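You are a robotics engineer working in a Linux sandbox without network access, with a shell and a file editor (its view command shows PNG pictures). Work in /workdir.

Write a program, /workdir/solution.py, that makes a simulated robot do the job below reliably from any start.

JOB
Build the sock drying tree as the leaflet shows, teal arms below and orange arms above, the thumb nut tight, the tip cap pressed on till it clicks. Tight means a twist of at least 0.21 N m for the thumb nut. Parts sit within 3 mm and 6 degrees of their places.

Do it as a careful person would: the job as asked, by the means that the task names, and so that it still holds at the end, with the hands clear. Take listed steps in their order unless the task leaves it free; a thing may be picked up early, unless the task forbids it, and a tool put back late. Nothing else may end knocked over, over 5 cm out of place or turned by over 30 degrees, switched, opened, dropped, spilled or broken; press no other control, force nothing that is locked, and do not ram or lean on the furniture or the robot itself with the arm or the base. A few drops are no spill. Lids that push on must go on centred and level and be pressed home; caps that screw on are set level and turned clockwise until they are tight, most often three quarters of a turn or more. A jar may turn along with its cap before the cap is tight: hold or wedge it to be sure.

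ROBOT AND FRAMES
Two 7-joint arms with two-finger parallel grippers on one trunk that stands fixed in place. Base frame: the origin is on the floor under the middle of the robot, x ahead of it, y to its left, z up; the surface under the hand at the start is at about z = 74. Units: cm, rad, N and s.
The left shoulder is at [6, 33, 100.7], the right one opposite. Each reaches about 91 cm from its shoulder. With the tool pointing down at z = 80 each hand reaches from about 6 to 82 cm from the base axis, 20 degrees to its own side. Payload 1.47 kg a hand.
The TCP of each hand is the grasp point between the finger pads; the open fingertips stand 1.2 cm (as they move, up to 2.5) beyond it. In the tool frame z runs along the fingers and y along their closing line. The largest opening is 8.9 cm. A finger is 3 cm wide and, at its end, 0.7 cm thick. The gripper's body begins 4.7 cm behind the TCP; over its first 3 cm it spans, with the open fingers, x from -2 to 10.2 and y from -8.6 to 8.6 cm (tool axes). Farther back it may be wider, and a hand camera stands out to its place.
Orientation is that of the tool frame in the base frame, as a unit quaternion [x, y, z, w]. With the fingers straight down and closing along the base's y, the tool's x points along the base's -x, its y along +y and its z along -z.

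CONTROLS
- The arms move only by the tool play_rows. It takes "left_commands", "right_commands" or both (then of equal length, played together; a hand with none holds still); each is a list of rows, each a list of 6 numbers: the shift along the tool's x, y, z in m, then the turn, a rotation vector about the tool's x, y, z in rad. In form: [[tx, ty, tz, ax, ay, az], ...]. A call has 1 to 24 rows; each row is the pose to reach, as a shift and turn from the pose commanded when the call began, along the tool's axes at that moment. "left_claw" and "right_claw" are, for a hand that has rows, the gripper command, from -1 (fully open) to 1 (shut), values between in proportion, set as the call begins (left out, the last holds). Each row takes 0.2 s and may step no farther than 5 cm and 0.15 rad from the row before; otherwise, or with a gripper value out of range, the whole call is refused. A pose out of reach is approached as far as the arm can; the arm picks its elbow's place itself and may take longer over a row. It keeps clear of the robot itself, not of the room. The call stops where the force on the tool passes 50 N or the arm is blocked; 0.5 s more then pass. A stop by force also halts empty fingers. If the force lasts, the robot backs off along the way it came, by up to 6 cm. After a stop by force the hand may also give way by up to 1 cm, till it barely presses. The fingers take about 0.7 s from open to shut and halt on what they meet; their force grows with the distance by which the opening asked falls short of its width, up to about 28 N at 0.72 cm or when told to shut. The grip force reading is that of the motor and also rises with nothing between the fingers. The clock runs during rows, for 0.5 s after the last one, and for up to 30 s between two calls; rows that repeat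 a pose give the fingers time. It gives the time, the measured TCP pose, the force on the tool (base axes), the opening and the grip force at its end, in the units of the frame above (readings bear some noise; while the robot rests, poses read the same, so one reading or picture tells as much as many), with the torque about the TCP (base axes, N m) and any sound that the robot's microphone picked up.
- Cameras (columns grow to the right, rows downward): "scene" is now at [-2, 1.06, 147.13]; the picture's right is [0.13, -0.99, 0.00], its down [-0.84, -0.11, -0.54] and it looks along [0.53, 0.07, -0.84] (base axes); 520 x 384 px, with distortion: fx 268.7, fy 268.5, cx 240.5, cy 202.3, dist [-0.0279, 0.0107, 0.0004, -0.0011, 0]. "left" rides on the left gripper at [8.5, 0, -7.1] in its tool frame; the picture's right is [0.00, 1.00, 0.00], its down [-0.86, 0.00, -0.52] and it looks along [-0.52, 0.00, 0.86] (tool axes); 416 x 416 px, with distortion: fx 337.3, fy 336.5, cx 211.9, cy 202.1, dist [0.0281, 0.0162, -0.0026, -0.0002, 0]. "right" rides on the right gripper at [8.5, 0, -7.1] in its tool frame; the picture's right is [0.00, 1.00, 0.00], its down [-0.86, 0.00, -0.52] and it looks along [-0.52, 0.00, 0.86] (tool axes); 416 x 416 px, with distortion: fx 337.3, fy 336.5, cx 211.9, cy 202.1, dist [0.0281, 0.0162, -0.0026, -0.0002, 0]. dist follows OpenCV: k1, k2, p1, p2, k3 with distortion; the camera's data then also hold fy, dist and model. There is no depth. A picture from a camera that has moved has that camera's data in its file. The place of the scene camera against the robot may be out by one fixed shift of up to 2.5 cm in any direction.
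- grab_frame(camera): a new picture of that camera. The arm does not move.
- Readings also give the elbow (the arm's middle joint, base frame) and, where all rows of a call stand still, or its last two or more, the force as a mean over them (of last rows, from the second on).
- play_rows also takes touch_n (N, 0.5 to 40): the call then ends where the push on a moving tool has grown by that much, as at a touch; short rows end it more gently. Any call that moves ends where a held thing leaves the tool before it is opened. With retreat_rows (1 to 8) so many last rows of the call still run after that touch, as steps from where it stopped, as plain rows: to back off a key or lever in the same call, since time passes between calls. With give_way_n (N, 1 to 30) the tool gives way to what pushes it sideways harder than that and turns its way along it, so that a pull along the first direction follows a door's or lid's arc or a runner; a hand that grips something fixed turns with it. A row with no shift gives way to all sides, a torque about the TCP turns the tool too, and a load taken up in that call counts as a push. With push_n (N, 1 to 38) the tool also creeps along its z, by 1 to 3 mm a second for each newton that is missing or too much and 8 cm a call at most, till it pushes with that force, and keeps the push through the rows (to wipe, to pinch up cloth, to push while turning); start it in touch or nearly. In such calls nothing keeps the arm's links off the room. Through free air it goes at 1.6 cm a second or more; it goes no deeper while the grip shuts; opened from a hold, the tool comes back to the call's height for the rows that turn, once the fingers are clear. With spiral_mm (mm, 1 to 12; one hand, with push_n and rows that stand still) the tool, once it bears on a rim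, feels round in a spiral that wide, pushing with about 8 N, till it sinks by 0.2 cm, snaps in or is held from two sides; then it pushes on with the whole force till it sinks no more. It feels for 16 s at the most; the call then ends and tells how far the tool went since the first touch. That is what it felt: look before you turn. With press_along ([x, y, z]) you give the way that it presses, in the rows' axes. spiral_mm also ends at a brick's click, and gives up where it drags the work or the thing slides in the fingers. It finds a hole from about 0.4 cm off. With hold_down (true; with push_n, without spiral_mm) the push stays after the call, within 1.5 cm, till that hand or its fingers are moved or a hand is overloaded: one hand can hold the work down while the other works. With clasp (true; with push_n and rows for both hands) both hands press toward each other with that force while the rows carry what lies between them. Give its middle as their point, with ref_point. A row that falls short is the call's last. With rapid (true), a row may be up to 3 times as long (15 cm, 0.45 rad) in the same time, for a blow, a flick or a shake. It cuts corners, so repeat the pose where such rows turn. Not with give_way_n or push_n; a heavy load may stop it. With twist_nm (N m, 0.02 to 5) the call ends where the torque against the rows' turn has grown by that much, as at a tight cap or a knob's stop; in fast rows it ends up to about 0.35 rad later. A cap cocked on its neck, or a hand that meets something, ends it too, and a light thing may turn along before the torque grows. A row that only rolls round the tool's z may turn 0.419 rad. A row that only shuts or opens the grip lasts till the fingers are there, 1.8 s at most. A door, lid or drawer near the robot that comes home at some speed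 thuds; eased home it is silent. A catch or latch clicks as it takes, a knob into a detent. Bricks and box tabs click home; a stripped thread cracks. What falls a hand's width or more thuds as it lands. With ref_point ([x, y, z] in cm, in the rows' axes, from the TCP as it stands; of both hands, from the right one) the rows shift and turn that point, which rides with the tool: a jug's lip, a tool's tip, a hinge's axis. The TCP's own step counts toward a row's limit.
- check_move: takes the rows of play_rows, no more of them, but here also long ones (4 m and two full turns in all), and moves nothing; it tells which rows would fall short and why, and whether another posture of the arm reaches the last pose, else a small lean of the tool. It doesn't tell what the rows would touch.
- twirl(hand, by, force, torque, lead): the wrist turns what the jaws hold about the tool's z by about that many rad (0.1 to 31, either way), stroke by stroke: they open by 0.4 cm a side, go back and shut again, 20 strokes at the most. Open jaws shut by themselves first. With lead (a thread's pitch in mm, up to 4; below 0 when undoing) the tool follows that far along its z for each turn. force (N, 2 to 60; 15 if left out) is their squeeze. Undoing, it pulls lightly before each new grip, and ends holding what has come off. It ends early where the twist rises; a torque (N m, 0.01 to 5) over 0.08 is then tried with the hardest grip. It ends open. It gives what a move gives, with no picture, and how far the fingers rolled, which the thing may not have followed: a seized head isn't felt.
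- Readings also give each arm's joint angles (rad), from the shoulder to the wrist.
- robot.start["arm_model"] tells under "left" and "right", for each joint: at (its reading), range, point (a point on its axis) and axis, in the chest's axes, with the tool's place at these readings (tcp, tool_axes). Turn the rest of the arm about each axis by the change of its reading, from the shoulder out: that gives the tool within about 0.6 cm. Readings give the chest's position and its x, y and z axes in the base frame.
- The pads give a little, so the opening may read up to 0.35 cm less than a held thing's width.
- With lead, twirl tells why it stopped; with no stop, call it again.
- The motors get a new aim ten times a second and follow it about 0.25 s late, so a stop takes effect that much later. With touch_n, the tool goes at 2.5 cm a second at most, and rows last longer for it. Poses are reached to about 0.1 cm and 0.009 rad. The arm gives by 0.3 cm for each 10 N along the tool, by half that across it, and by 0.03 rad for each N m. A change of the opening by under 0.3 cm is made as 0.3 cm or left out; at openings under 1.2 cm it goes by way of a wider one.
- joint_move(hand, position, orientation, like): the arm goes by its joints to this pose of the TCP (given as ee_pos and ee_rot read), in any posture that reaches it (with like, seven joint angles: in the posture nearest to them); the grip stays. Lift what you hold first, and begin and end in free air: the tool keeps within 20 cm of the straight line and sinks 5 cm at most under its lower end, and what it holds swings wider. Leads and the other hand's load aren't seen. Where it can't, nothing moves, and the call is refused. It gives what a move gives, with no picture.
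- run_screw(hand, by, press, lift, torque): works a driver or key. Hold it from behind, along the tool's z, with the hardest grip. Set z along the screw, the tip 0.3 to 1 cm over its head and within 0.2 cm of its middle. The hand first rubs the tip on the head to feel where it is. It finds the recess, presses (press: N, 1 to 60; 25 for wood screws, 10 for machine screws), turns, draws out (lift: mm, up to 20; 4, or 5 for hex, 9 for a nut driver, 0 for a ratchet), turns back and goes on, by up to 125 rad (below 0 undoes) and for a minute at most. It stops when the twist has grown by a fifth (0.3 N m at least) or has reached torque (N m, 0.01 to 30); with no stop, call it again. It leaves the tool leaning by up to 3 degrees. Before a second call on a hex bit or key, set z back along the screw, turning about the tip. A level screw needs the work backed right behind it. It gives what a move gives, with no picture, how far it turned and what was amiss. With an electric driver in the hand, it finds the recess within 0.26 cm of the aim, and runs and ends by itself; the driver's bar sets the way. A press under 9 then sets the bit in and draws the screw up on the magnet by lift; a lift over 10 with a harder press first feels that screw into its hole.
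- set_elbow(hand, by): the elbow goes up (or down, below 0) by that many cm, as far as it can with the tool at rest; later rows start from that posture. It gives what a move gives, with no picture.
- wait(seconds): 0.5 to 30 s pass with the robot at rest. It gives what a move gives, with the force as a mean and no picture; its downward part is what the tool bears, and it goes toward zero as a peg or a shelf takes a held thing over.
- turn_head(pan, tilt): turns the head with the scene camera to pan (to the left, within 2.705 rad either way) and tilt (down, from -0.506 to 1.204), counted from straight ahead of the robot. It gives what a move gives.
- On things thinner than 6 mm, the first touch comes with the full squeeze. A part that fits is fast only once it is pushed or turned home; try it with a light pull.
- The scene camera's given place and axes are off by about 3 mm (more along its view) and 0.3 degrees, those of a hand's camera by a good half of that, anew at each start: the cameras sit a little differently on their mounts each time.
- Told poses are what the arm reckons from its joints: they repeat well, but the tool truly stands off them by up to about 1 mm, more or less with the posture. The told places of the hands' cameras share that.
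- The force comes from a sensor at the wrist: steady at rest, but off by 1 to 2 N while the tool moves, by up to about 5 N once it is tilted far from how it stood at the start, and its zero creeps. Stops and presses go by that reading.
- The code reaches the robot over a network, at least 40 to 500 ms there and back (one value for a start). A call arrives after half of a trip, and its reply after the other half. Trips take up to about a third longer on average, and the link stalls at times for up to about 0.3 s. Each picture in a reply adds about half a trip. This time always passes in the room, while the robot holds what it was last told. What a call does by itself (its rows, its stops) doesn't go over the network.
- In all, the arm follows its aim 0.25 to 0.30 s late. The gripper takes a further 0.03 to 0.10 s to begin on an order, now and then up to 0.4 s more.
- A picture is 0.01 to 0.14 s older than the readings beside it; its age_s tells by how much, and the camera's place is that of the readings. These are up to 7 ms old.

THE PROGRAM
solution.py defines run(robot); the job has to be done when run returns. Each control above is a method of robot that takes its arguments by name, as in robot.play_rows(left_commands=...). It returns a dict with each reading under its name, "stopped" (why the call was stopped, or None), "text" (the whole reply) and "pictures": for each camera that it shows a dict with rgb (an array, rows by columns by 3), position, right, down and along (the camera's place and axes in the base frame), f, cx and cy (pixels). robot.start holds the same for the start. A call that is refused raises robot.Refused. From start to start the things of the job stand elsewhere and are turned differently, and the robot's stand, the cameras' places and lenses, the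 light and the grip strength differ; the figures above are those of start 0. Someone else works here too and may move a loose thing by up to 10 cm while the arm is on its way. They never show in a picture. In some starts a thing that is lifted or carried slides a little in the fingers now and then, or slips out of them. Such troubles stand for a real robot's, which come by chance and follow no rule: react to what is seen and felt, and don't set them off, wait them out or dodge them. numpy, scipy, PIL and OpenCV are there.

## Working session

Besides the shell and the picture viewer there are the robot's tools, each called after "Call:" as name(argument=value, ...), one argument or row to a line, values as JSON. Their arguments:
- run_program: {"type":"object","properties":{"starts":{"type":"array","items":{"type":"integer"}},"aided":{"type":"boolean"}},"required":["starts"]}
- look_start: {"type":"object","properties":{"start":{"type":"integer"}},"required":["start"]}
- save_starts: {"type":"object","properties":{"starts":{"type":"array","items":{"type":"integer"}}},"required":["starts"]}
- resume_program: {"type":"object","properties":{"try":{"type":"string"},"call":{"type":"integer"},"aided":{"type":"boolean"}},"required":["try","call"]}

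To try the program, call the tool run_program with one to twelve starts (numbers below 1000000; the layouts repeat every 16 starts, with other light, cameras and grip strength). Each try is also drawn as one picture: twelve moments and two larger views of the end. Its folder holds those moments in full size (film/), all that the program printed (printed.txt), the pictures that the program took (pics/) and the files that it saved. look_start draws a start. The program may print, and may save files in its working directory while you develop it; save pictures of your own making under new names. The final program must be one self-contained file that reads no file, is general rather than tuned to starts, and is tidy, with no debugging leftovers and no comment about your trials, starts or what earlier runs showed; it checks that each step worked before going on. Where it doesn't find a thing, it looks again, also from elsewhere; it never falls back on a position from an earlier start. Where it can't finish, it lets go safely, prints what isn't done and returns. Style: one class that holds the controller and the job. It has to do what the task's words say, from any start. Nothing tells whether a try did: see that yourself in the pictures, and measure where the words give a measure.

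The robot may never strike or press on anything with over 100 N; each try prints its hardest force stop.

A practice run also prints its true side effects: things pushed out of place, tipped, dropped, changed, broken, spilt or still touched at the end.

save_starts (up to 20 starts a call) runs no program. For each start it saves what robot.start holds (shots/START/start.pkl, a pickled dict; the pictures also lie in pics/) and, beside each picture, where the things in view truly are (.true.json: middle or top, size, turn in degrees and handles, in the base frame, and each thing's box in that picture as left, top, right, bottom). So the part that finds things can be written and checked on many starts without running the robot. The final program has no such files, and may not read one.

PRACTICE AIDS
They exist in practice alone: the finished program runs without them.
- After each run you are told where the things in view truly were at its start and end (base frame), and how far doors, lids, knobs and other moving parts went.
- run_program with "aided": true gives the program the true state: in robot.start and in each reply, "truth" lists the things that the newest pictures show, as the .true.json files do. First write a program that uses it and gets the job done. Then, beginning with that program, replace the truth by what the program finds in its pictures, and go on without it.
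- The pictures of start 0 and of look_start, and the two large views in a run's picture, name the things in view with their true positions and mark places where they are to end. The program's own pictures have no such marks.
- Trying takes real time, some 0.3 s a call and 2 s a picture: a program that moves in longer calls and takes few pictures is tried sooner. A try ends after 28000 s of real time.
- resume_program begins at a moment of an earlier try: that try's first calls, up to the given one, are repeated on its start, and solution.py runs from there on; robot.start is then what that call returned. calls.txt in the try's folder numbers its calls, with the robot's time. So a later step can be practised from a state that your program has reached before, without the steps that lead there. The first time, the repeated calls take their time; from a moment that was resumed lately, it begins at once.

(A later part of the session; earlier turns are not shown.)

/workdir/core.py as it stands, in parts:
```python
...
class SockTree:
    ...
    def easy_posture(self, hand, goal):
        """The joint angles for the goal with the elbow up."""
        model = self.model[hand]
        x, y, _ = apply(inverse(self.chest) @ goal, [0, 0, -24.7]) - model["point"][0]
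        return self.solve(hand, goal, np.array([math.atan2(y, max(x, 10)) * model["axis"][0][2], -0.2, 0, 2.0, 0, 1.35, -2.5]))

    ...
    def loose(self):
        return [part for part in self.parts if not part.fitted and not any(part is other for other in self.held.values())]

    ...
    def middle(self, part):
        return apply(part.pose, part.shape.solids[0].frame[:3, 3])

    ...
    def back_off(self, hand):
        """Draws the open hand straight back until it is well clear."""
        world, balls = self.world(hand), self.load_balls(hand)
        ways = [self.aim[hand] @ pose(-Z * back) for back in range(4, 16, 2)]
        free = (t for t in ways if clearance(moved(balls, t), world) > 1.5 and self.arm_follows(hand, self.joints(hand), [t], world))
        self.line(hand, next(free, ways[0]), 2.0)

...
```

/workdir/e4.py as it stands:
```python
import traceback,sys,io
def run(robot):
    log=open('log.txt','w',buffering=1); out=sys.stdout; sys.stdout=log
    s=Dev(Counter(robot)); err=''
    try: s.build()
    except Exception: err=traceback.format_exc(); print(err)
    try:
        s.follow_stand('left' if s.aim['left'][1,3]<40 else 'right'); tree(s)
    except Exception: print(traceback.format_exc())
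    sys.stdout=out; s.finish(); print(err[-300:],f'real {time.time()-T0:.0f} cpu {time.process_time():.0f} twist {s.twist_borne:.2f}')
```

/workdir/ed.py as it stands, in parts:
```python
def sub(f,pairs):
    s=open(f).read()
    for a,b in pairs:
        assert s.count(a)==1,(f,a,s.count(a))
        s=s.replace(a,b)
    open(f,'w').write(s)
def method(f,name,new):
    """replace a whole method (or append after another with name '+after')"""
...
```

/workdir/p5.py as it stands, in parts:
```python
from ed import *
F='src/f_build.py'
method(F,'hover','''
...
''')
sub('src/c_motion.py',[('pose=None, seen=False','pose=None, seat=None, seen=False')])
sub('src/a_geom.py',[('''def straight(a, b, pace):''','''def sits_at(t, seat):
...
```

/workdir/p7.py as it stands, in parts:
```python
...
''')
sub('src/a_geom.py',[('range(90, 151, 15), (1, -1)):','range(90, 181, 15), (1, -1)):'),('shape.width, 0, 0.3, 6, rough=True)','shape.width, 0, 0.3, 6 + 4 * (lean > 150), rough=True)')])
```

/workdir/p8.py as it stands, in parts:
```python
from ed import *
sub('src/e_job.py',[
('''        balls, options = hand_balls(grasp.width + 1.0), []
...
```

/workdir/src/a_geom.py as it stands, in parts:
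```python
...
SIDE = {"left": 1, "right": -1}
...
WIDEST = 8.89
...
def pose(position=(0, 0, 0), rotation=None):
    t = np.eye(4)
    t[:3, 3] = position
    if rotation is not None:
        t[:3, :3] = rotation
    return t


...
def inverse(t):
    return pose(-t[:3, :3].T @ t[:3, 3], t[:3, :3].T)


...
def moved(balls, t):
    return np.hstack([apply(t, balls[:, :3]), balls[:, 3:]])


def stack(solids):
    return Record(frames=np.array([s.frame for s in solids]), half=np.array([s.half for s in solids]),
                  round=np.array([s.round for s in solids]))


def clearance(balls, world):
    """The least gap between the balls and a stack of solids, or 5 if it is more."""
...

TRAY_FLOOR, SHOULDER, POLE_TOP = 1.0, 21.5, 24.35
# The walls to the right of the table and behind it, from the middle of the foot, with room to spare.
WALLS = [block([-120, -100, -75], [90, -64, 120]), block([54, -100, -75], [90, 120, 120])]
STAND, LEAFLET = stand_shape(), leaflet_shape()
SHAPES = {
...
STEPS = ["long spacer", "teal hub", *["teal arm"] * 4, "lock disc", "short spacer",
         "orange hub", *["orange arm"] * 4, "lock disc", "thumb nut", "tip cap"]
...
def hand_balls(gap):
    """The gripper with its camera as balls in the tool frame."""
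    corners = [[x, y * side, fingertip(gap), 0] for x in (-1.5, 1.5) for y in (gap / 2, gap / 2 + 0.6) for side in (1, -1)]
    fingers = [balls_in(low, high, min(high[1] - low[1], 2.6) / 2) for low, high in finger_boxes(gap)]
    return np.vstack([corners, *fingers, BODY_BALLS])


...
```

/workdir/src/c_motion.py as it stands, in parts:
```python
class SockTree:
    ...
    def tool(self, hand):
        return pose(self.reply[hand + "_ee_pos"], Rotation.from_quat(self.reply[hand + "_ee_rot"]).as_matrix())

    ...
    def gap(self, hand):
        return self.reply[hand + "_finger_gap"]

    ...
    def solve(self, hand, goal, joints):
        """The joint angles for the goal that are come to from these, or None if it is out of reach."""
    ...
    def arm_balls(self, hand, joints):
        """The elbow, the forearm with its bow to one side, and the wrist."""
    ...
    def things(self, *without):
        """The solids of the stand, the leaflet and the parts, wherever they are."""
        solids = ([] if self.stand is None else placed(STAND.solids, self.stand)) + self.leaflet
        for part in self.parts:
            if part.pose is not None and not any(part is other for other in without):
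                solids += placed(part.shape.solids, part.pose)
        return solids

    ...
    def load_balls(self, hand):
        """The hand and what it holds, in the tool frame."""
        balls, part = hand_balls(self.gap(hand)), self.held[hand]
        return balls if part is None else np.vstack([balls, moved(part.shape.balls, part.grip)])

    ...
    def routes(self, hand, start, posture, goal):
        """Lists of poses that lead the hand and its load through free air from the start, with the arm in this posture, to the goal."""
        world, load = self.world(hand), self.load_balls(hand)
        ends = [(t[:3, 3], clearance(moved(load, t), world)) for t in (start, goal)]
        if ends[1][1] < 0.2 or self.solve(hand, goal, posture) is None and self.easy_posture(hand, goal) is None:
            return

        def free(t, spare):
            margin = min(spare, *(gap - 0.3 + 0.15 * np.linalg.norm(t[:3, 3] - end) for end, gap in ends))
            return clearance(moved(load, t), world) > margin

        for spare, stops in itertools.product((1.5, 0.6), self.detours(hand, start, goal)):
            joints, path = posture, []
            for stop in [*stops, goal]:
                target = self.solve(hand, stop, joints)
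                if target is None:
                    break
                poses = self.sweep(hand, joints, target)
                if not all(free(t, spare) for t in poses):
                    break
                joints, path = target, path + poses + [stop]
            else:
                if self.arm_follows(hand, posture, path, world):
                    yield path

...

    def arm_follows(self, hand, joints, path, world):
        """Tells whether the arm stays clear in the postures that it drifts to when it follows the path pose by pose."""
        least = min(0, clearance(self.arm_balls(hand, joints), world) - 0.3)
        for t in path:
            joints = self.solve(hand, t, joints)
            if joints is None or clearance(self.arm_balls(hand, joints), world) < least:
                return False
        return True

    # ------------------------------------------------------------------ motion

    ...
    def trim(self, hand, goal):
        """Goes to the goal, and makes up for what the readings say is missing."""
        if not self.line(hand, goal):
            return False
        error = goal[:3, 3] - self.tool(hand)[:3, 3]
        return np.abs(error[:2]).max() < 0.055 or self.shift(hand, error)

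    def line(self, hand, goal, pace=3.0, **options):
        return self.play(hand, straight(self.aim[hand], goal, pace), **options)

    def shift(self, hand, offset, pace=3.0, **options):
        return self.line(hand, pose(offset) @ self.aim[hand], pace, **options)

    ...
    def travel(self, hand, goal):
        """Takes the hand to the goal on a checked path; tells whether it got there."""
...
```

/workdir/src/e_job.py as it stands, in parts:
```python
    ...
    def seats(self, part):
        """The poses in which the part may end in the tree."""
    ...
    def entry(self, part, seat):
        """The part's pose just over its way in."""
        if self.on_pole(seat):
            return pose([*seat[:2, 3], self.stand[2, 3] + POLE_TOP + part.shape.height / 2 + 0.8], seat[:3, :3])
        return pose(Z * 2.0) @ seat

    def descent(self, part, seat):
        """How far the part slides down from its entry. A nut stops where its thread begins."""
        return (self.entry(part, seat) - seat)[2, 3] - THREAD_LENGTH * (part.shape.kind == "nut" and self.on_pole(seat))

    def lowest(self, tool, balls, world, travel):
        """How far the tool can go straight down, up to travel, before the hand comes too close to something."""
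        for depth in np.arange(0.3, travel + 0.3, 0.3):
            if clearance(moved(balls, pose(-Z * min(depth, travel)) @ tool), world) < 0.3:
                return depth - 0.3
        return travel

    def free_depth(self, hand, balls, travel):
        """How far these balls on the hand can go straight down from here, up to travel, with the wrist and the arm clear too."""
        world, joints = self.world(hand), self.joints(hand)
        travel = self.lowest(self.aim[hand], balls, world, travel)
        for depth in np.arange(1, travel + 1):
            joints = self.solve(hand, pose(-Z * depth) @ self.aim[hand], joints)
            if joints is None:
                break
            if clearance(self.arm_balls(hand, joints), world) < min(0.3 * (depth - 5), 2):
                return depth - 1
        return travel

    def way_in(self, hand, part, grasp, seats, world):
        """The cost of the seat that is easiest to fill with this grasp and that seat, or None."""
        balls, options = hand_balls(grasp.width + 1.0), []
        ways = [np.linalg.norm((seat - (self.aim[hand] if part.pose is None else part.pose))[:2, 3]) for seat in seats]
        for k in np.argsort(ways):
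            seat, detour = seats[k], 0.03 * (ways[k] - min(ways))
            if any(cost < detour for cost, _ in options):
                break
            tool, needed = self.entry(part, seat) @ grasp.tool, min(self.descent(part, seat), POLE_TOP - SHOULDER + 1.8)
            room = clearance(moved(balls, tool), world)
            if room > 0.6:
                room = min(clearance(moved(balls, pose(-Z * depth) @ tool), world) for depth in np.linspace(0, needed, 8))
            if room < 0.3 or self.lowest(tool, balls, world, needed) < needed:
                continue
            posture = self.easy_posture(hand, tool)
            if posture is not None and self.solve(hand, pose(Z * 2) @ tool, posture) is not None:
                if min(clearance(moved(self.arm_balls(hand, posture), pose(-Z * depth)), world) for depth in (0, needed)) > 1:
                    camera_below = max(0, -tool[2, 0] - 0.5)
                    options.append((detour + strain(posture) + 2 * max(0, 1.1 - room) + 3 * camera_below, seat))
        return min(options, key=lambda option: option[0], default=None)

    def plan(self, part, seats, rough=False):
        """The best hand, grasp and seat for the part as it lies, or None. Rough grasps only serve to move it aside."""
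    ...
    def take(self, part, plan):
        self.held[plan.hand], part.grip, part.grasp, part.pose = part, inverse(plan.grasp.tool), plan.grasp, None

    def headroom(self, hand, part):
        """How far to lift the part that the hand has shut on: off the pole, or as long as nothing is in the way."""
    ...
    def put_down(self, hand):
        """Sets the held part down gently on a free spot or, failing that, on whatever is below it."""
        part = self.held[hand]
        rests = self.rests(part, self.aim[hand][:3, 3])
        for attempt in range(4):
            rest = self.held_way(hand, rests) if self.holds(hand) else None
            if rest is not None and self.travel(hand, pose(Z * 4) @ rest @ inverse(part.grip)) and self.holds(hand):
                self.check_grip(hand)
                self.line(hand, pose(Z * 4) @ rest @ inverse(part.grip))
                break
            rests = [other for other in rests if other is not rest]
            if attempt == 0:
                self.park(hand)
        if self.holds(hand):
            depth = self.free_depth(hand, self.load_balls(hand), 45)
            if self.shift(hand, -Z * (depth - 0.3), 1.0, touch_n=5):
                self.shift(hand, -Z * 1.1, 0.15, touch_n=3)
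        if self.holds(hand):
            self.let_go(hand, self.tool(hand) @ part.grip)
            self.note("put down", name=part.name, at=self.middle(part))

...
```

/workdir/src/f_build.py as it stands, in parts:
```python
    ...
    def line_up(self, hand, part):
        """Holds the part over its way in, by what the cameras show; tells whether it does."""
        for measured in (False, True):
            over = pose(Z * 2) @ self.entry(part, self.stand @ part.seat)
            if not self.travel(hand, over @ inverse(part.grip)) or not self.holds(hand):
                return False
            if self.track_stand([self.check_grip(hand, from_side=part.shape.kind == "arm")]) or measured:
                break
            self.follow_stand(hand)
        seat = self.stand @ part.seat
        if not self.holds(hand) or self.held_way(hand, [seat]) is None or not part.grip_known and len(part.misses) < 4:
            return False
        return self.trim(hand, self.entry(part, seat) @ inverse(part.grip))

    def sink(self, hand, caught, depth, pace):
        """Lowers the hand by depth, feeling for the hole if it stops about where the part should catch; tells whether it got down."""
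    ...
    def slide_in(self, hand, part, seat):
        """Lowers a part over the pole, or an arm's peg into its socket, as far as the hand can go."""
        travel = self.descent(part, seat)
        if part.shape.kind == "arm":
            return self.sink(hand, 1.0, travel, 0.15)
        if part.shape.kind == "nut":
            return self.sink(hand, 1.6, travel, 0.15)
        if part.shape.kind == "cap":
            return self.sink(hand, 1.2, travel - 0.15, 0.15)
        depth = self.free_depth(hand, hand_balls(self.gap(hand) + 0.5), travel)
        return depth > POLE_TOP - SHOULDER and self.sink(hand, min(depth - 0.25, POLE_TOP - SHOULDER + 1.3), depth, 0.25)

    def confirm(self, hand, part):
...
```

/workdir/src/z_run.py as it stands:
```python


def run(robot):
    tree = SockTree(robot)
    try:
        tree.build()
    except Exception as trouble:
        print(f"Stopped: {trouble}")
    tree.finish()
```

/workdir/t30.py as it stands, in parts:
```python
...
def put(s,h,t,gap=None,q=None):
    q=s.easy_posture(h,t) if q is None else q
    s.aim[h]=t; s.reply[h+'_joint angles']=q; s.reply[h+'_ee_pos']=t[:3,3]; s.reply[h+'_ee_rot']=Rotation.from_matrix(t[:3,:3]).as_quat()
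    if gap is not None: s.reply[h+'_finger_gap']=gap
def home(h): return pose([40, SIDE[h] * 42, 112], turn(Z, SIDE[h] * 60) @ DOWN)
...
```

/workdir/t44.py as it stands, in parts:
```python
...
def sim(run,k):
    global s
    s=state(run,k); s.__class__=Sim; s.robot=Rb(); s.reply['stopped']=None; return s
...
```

```bash
cd /workdir; cat > /tmp/p1.py <<'E'
from ed import *
method('src/e_job.py','free_depth','''
    def arm_depth(self, hand, travel):
        """How far the hand can go straight down from here, up to travel, before the wrist or the arm comes too close to something."""
        world, joints = stack(self.ground + self.things()), self.joints(hand)
        least = min(2, 0.5 * clearance(self.arm_balls(hand, joints), world) - 0.1)
        for depth in np.arange(1, travel + 1):
            joints = self.solve(hand, pose(-Z * min(depth, travel)) @ self.aim[hand], joints)
            if joints is None:
                break
            if clearance(self.arm_balls(hand, joints), world) < min(least, 0.2 * depth):
                return depth - 1
        return travel
''')
sub('src/e_job.py',[
('''                if min(clearance(moved(self.arm_balls(hand, posture), pose(-Z * depth)), world) for depth in (0, needed)) > 1:
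''','''                shifts = [0 * Z, -Z * needed, -Z * needed - 5 * tool[:3, 2]]
                if min(clearance(moved(self.arm_balls(hand, posture), pose(shift)), world) for shift in shifts) > 1:
'''),
('depth = self.free_depth(hand, self.load_balls(hand), 45)','depth = self.arm_depth(hand, self.lowest(self.aim[hand], self.load_balls(hand), self.world(hand), 45))'),
('''                self.line(hand, pose(Z * 4) @ rest @ inverse(part.grip))
                break
''','''                self.line(hand, pose(Z * 4) @ rest @ inverse(part.grip))
                if self.arm_depth(hand, 4) == 4:
                    break
'''),
('min(self.descent(part, seat), POLE_TOP - SHOULDER + 1.8)','min(self.descent(part, seat), LEAD_IN)'),
])
sub('src/a_geom.py',[('TRAY_FLOOR, SHOULDER, POLE_TOP = 1.0, 21.5, 24.35\n','''TRAY_FLOOR, SHOULDER, POLE_TOP = 1.0, 21.5, 24.35
# How far the hand has to lead a part down before the pole's square shaft guides it.
LEAD_IN = POLE_TOP - SHOULDER + 1.8
''')])
sub('src/f_build.py',[
('depth = self.free_depth(hand, hand_balls(self.gap(hand) + 0.5), travel)','depth = self.arm_depth(hand, self.lowest(self.aim[hand], hand_balls(self.gap(hand) + 0.5), self.world(hand), travel))'),
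('''        return depth > POLE_TOP - SHOULDER and self.sink(hand, min(depth - 0.25, POLE_TOP - SHOULDER + 1.3), depth, 0.25)
''','''        return self.sink(hand, min(depth - 0.25, LEAD_IN - 0.5), depth, 0.25)
'''),
('''        return self.trim(hand, self.entry(part, seat) @ inverse(part.grip))
''','''        needed = min(self.descent(part, seat), LEAD_IN)
        return self.trim(hand, self.entry(part, seat) @ inverse(part.grip)) and self.arm_depth(hand, needed) == needed
'''),
])
method('src/c_motion.py','arm_follows','''
    def arm_follows(self, hand, joints, path, world):
        """Tells whether the arm stays clear, or comes clear, in the postures that it drifts to when it follows the path pose by pose."""
        least = clearance(self.arm_balls(hand, joints), world) - 0.3
        for t in path:
            joints, least = self.solve(hand, t, joints), min(0, least + 0.25)
            if joints is None or clearance(self.arm_balls(hand, joints), world) < least:
                return False
        return True
''')
E
PYTHONPATH=. python3 /tmp/p1.py; python3 mk.py; python3 mk.py e4.py; cat > t47.py <<'E'
# offline: plans for every stage of stored runs, compare availability and time
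from t44 import *
import t44
for run in sys.argv[1:]:
  for k in (1,2,5,6,7,9,12,13,14,15):
    s=sim(run,k)
    for h in SIDE: put(s,h,home(h),WIDEST)
    c=[p for p in s.loose() if p.name==STEPS[k] and p.pose is not None]
    if not c: continue
    part=c[0]; t=time.time(); pl=s.plan(part,s.seats(part))
    if pl is None: print(run,k,part.name,'NO PLAN'); continue
    part.pose=part.pose@pl.flip; h=pl.hand; s.reply[h+'_finger_gap']=pl.gap
    a=s.travel(h,part.pose@pl.grasp.tool@pose(-Z*5)); s.line(h,part.pose@pl.grasp.tool); s.reply[h+'_finger_gap']=pl.grasp.width
    L=s.headroom(h,part); s.take(part,pl); s.shift(h,Z*L)
    b=s.travel(h,pose(Z*2)@s.entry(part,pl.seat)@pl.grasp.tool); s.shift(h,-Z*2); d=s.lowest(s.aim[h],hand_balls(s.gap(h)+.5),s.world(h),s.descent(part,pl.seat))
    print(run,k,part.name,h,round(pl.cost,1),a,b,round(d,1),round(s.arm_depth(h,d),1),round(time.time()-t))
E
python3 t47.py 033_start74 033_start66 > /tmp/a.txt & python3 t47.py 033_start70 033_start78 > /tmp/b.txt; wait; cat /tmp/a.txt /tmp/b.txt | cut -c10-
```

```text
1985 lines, longest 152
74 1 teal hub left 2.1 True True 7.8 7.8 1
74 2 teal arm right 3.2 True True 2.0 2.0 4
74 5 teal arm left 1.7 True True 2.0 2.0 1
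74 6 lock disc right 0.9 True True 6.9 6.9 1
74 7 short spacer right 0.7 True True 10.5 10.5 1

74 9 orange arm left 4.2 False True 2.0 2.0 12

74 12 orange arm left 4.2 False True 2.0 2.0 11
74 13 lock disc right 1.4 True True 4.0 4.0 4
74 14 thumb nut left 3.0 True True 2.8 2.8 2
74 15 tip cap right 4.1 True True 1.7 1.7 7
66 1 teal hub left 1.0 True True 7.5 7.5 0
66 2 teal arm left 1.9 True True 2.0 2.0 1
66 5 teal arm left 3.3 True True 1.2 1.2 3
66 6 lock disc right 1.7 True True 7.2 7.2 9
66 7 short spacer right 0.5 True True 10.5 10.5 1
66 9 orange arm right 2.0 True True 2.0 2.0 0
66 12 orange arm right 1.2 True True 2.0 2.0 0
66 13 lock disc right 1.3 True True 4.0 4.0 4
66 14 thumb nut right 1.4 True True 2.8 2.8 1
66 15 tip cap right 3.1 True True 1.7 1.7 4
70 1 teal hub left 1.5 True True 7.5 7.5 0
70 2 teal arm right 3.2 True True 2.0 2.0 4
70 5 teal arm NO PLAN
70 6 lock disc right 0.8 True True 6.9 6.9 1
70 7 short spacer left 0.7 True True 10.5 10.5 1
70 9 orange arm right 2.0 True True 2.0 2.0 0
70 12 orange arm left 2.9 True True 2.0 2.0 3
70 13 lock disc left 1.5 True True 4.0 4.0 9
70 14 thumb nut right 4.8 True True 2.7 2.7 3
ear {'at': array([ 39.28,   1.39, 104.21])}
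ove [ 1.09 -0.52 -0.49  2.58  2.02  0.72  1.58]
70 15 tip cap right 8.0 True True 1.7 1.7 8
78 1 teal hub left 1.4 True True 7.2 7.2 0
78 2 teal arm right 3.4 True True 2.0 2.0 5
78 5 teal arm left 1.9 True True 2.0 2.0 1
78 6 lock disc right 1.6 True True 7.2 7.2 9
78 7 short spacer right 1.0 True True 10.5 10.5 21
78 9 orange arm right 1.7 True True 2.0 2.0 0
78 12 orange arm right 1.2 True True 2.0 2.0 1
78 13 lock disc right 1.2 True True 4.0 4.0 4
78 14 thumb nut right 2.9 True True 2.7 2.7 3
78 15 tip cap right 3.2 True True 1.7 1.7 3
```

```bash
cd /workdir; grep "pick name=orange arm" runs/033_start74/log.txt; cat > t48.py <<'E'
from t44 import *
s=sim('033_start74',9)
for h in SIDE: put(s,h,home(h),WIDEST)
part=[p for p in s.loose() if p.name==STEPS[9]][0]; pl=s.plan(part,s.seats(part)); h=pl.hand; s.reply[h+'_finger_gap']=pl.gap
g=part.pose@pl.grasp.tool@pose(-Z*5); print(s.middle(part),g)
q=s.easy_posture(h,g); W=s.world(h); B=s.arm_balls(h,q)
print(q,[round(clearance(b[None],W),1) for b in B],clearance(moved(s.load_balls(h),g),W))
q=s.solve(h,g,s.joints(h)); print(q,q is not None and clearance(s.arm_balls(h,q),W))
E
python3 t48.py | sed 's/np.float64//g'
```

```text
 1179/121 pick name=orange arm hand=right at=[36.46 -19.84 78.96] grasp=[5.27 0 1.26] tilt=15 cost=2.38
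 1280/130 pick name=orange arm hand=left at=[27.21 -21.24 78.96] grasp=[4 0 1.29] tilt=0 cost=2.82
 1382/135 pick name=orange arm hand=right at=[56.37 -28.84 77.14] grasp=[3.5 0 1.29] tilt=0 cost=1.25
 1487/151 pick name=orange arm hand=right at=[35.68 -35.69 78.15] grasp=[5.95 0 1.45] tilt=45 cost=5.99
[ 35.57 -35.64  78.02] [[ -0.63  -0.77  -0.11  37.22]
 [ -0.76   0.64  -0.14 -33.66]
 [  0.18   0.    -0.98  84.9 ]
 [  0.     0.     0.     1.  ]]
[ 1.07  1.18  0.04  0.57  0.14  1.33 -1.21] [(5.0), (5.0), (5.0), (5.0), (5.0), (5.0), (5.0), (5.0), (5.0), (5.0), (5.0), (5.0), (5.0), (5.0), (4.9), (4.6), (3.9), (3.0), (3.9), (4.1), (4.7), (5.0), (5.0), (5.0)] 2.532152266681005
None False
```

```bash
cd /workdir; python3 mk.py e4.py
```

```text
(no output)
```

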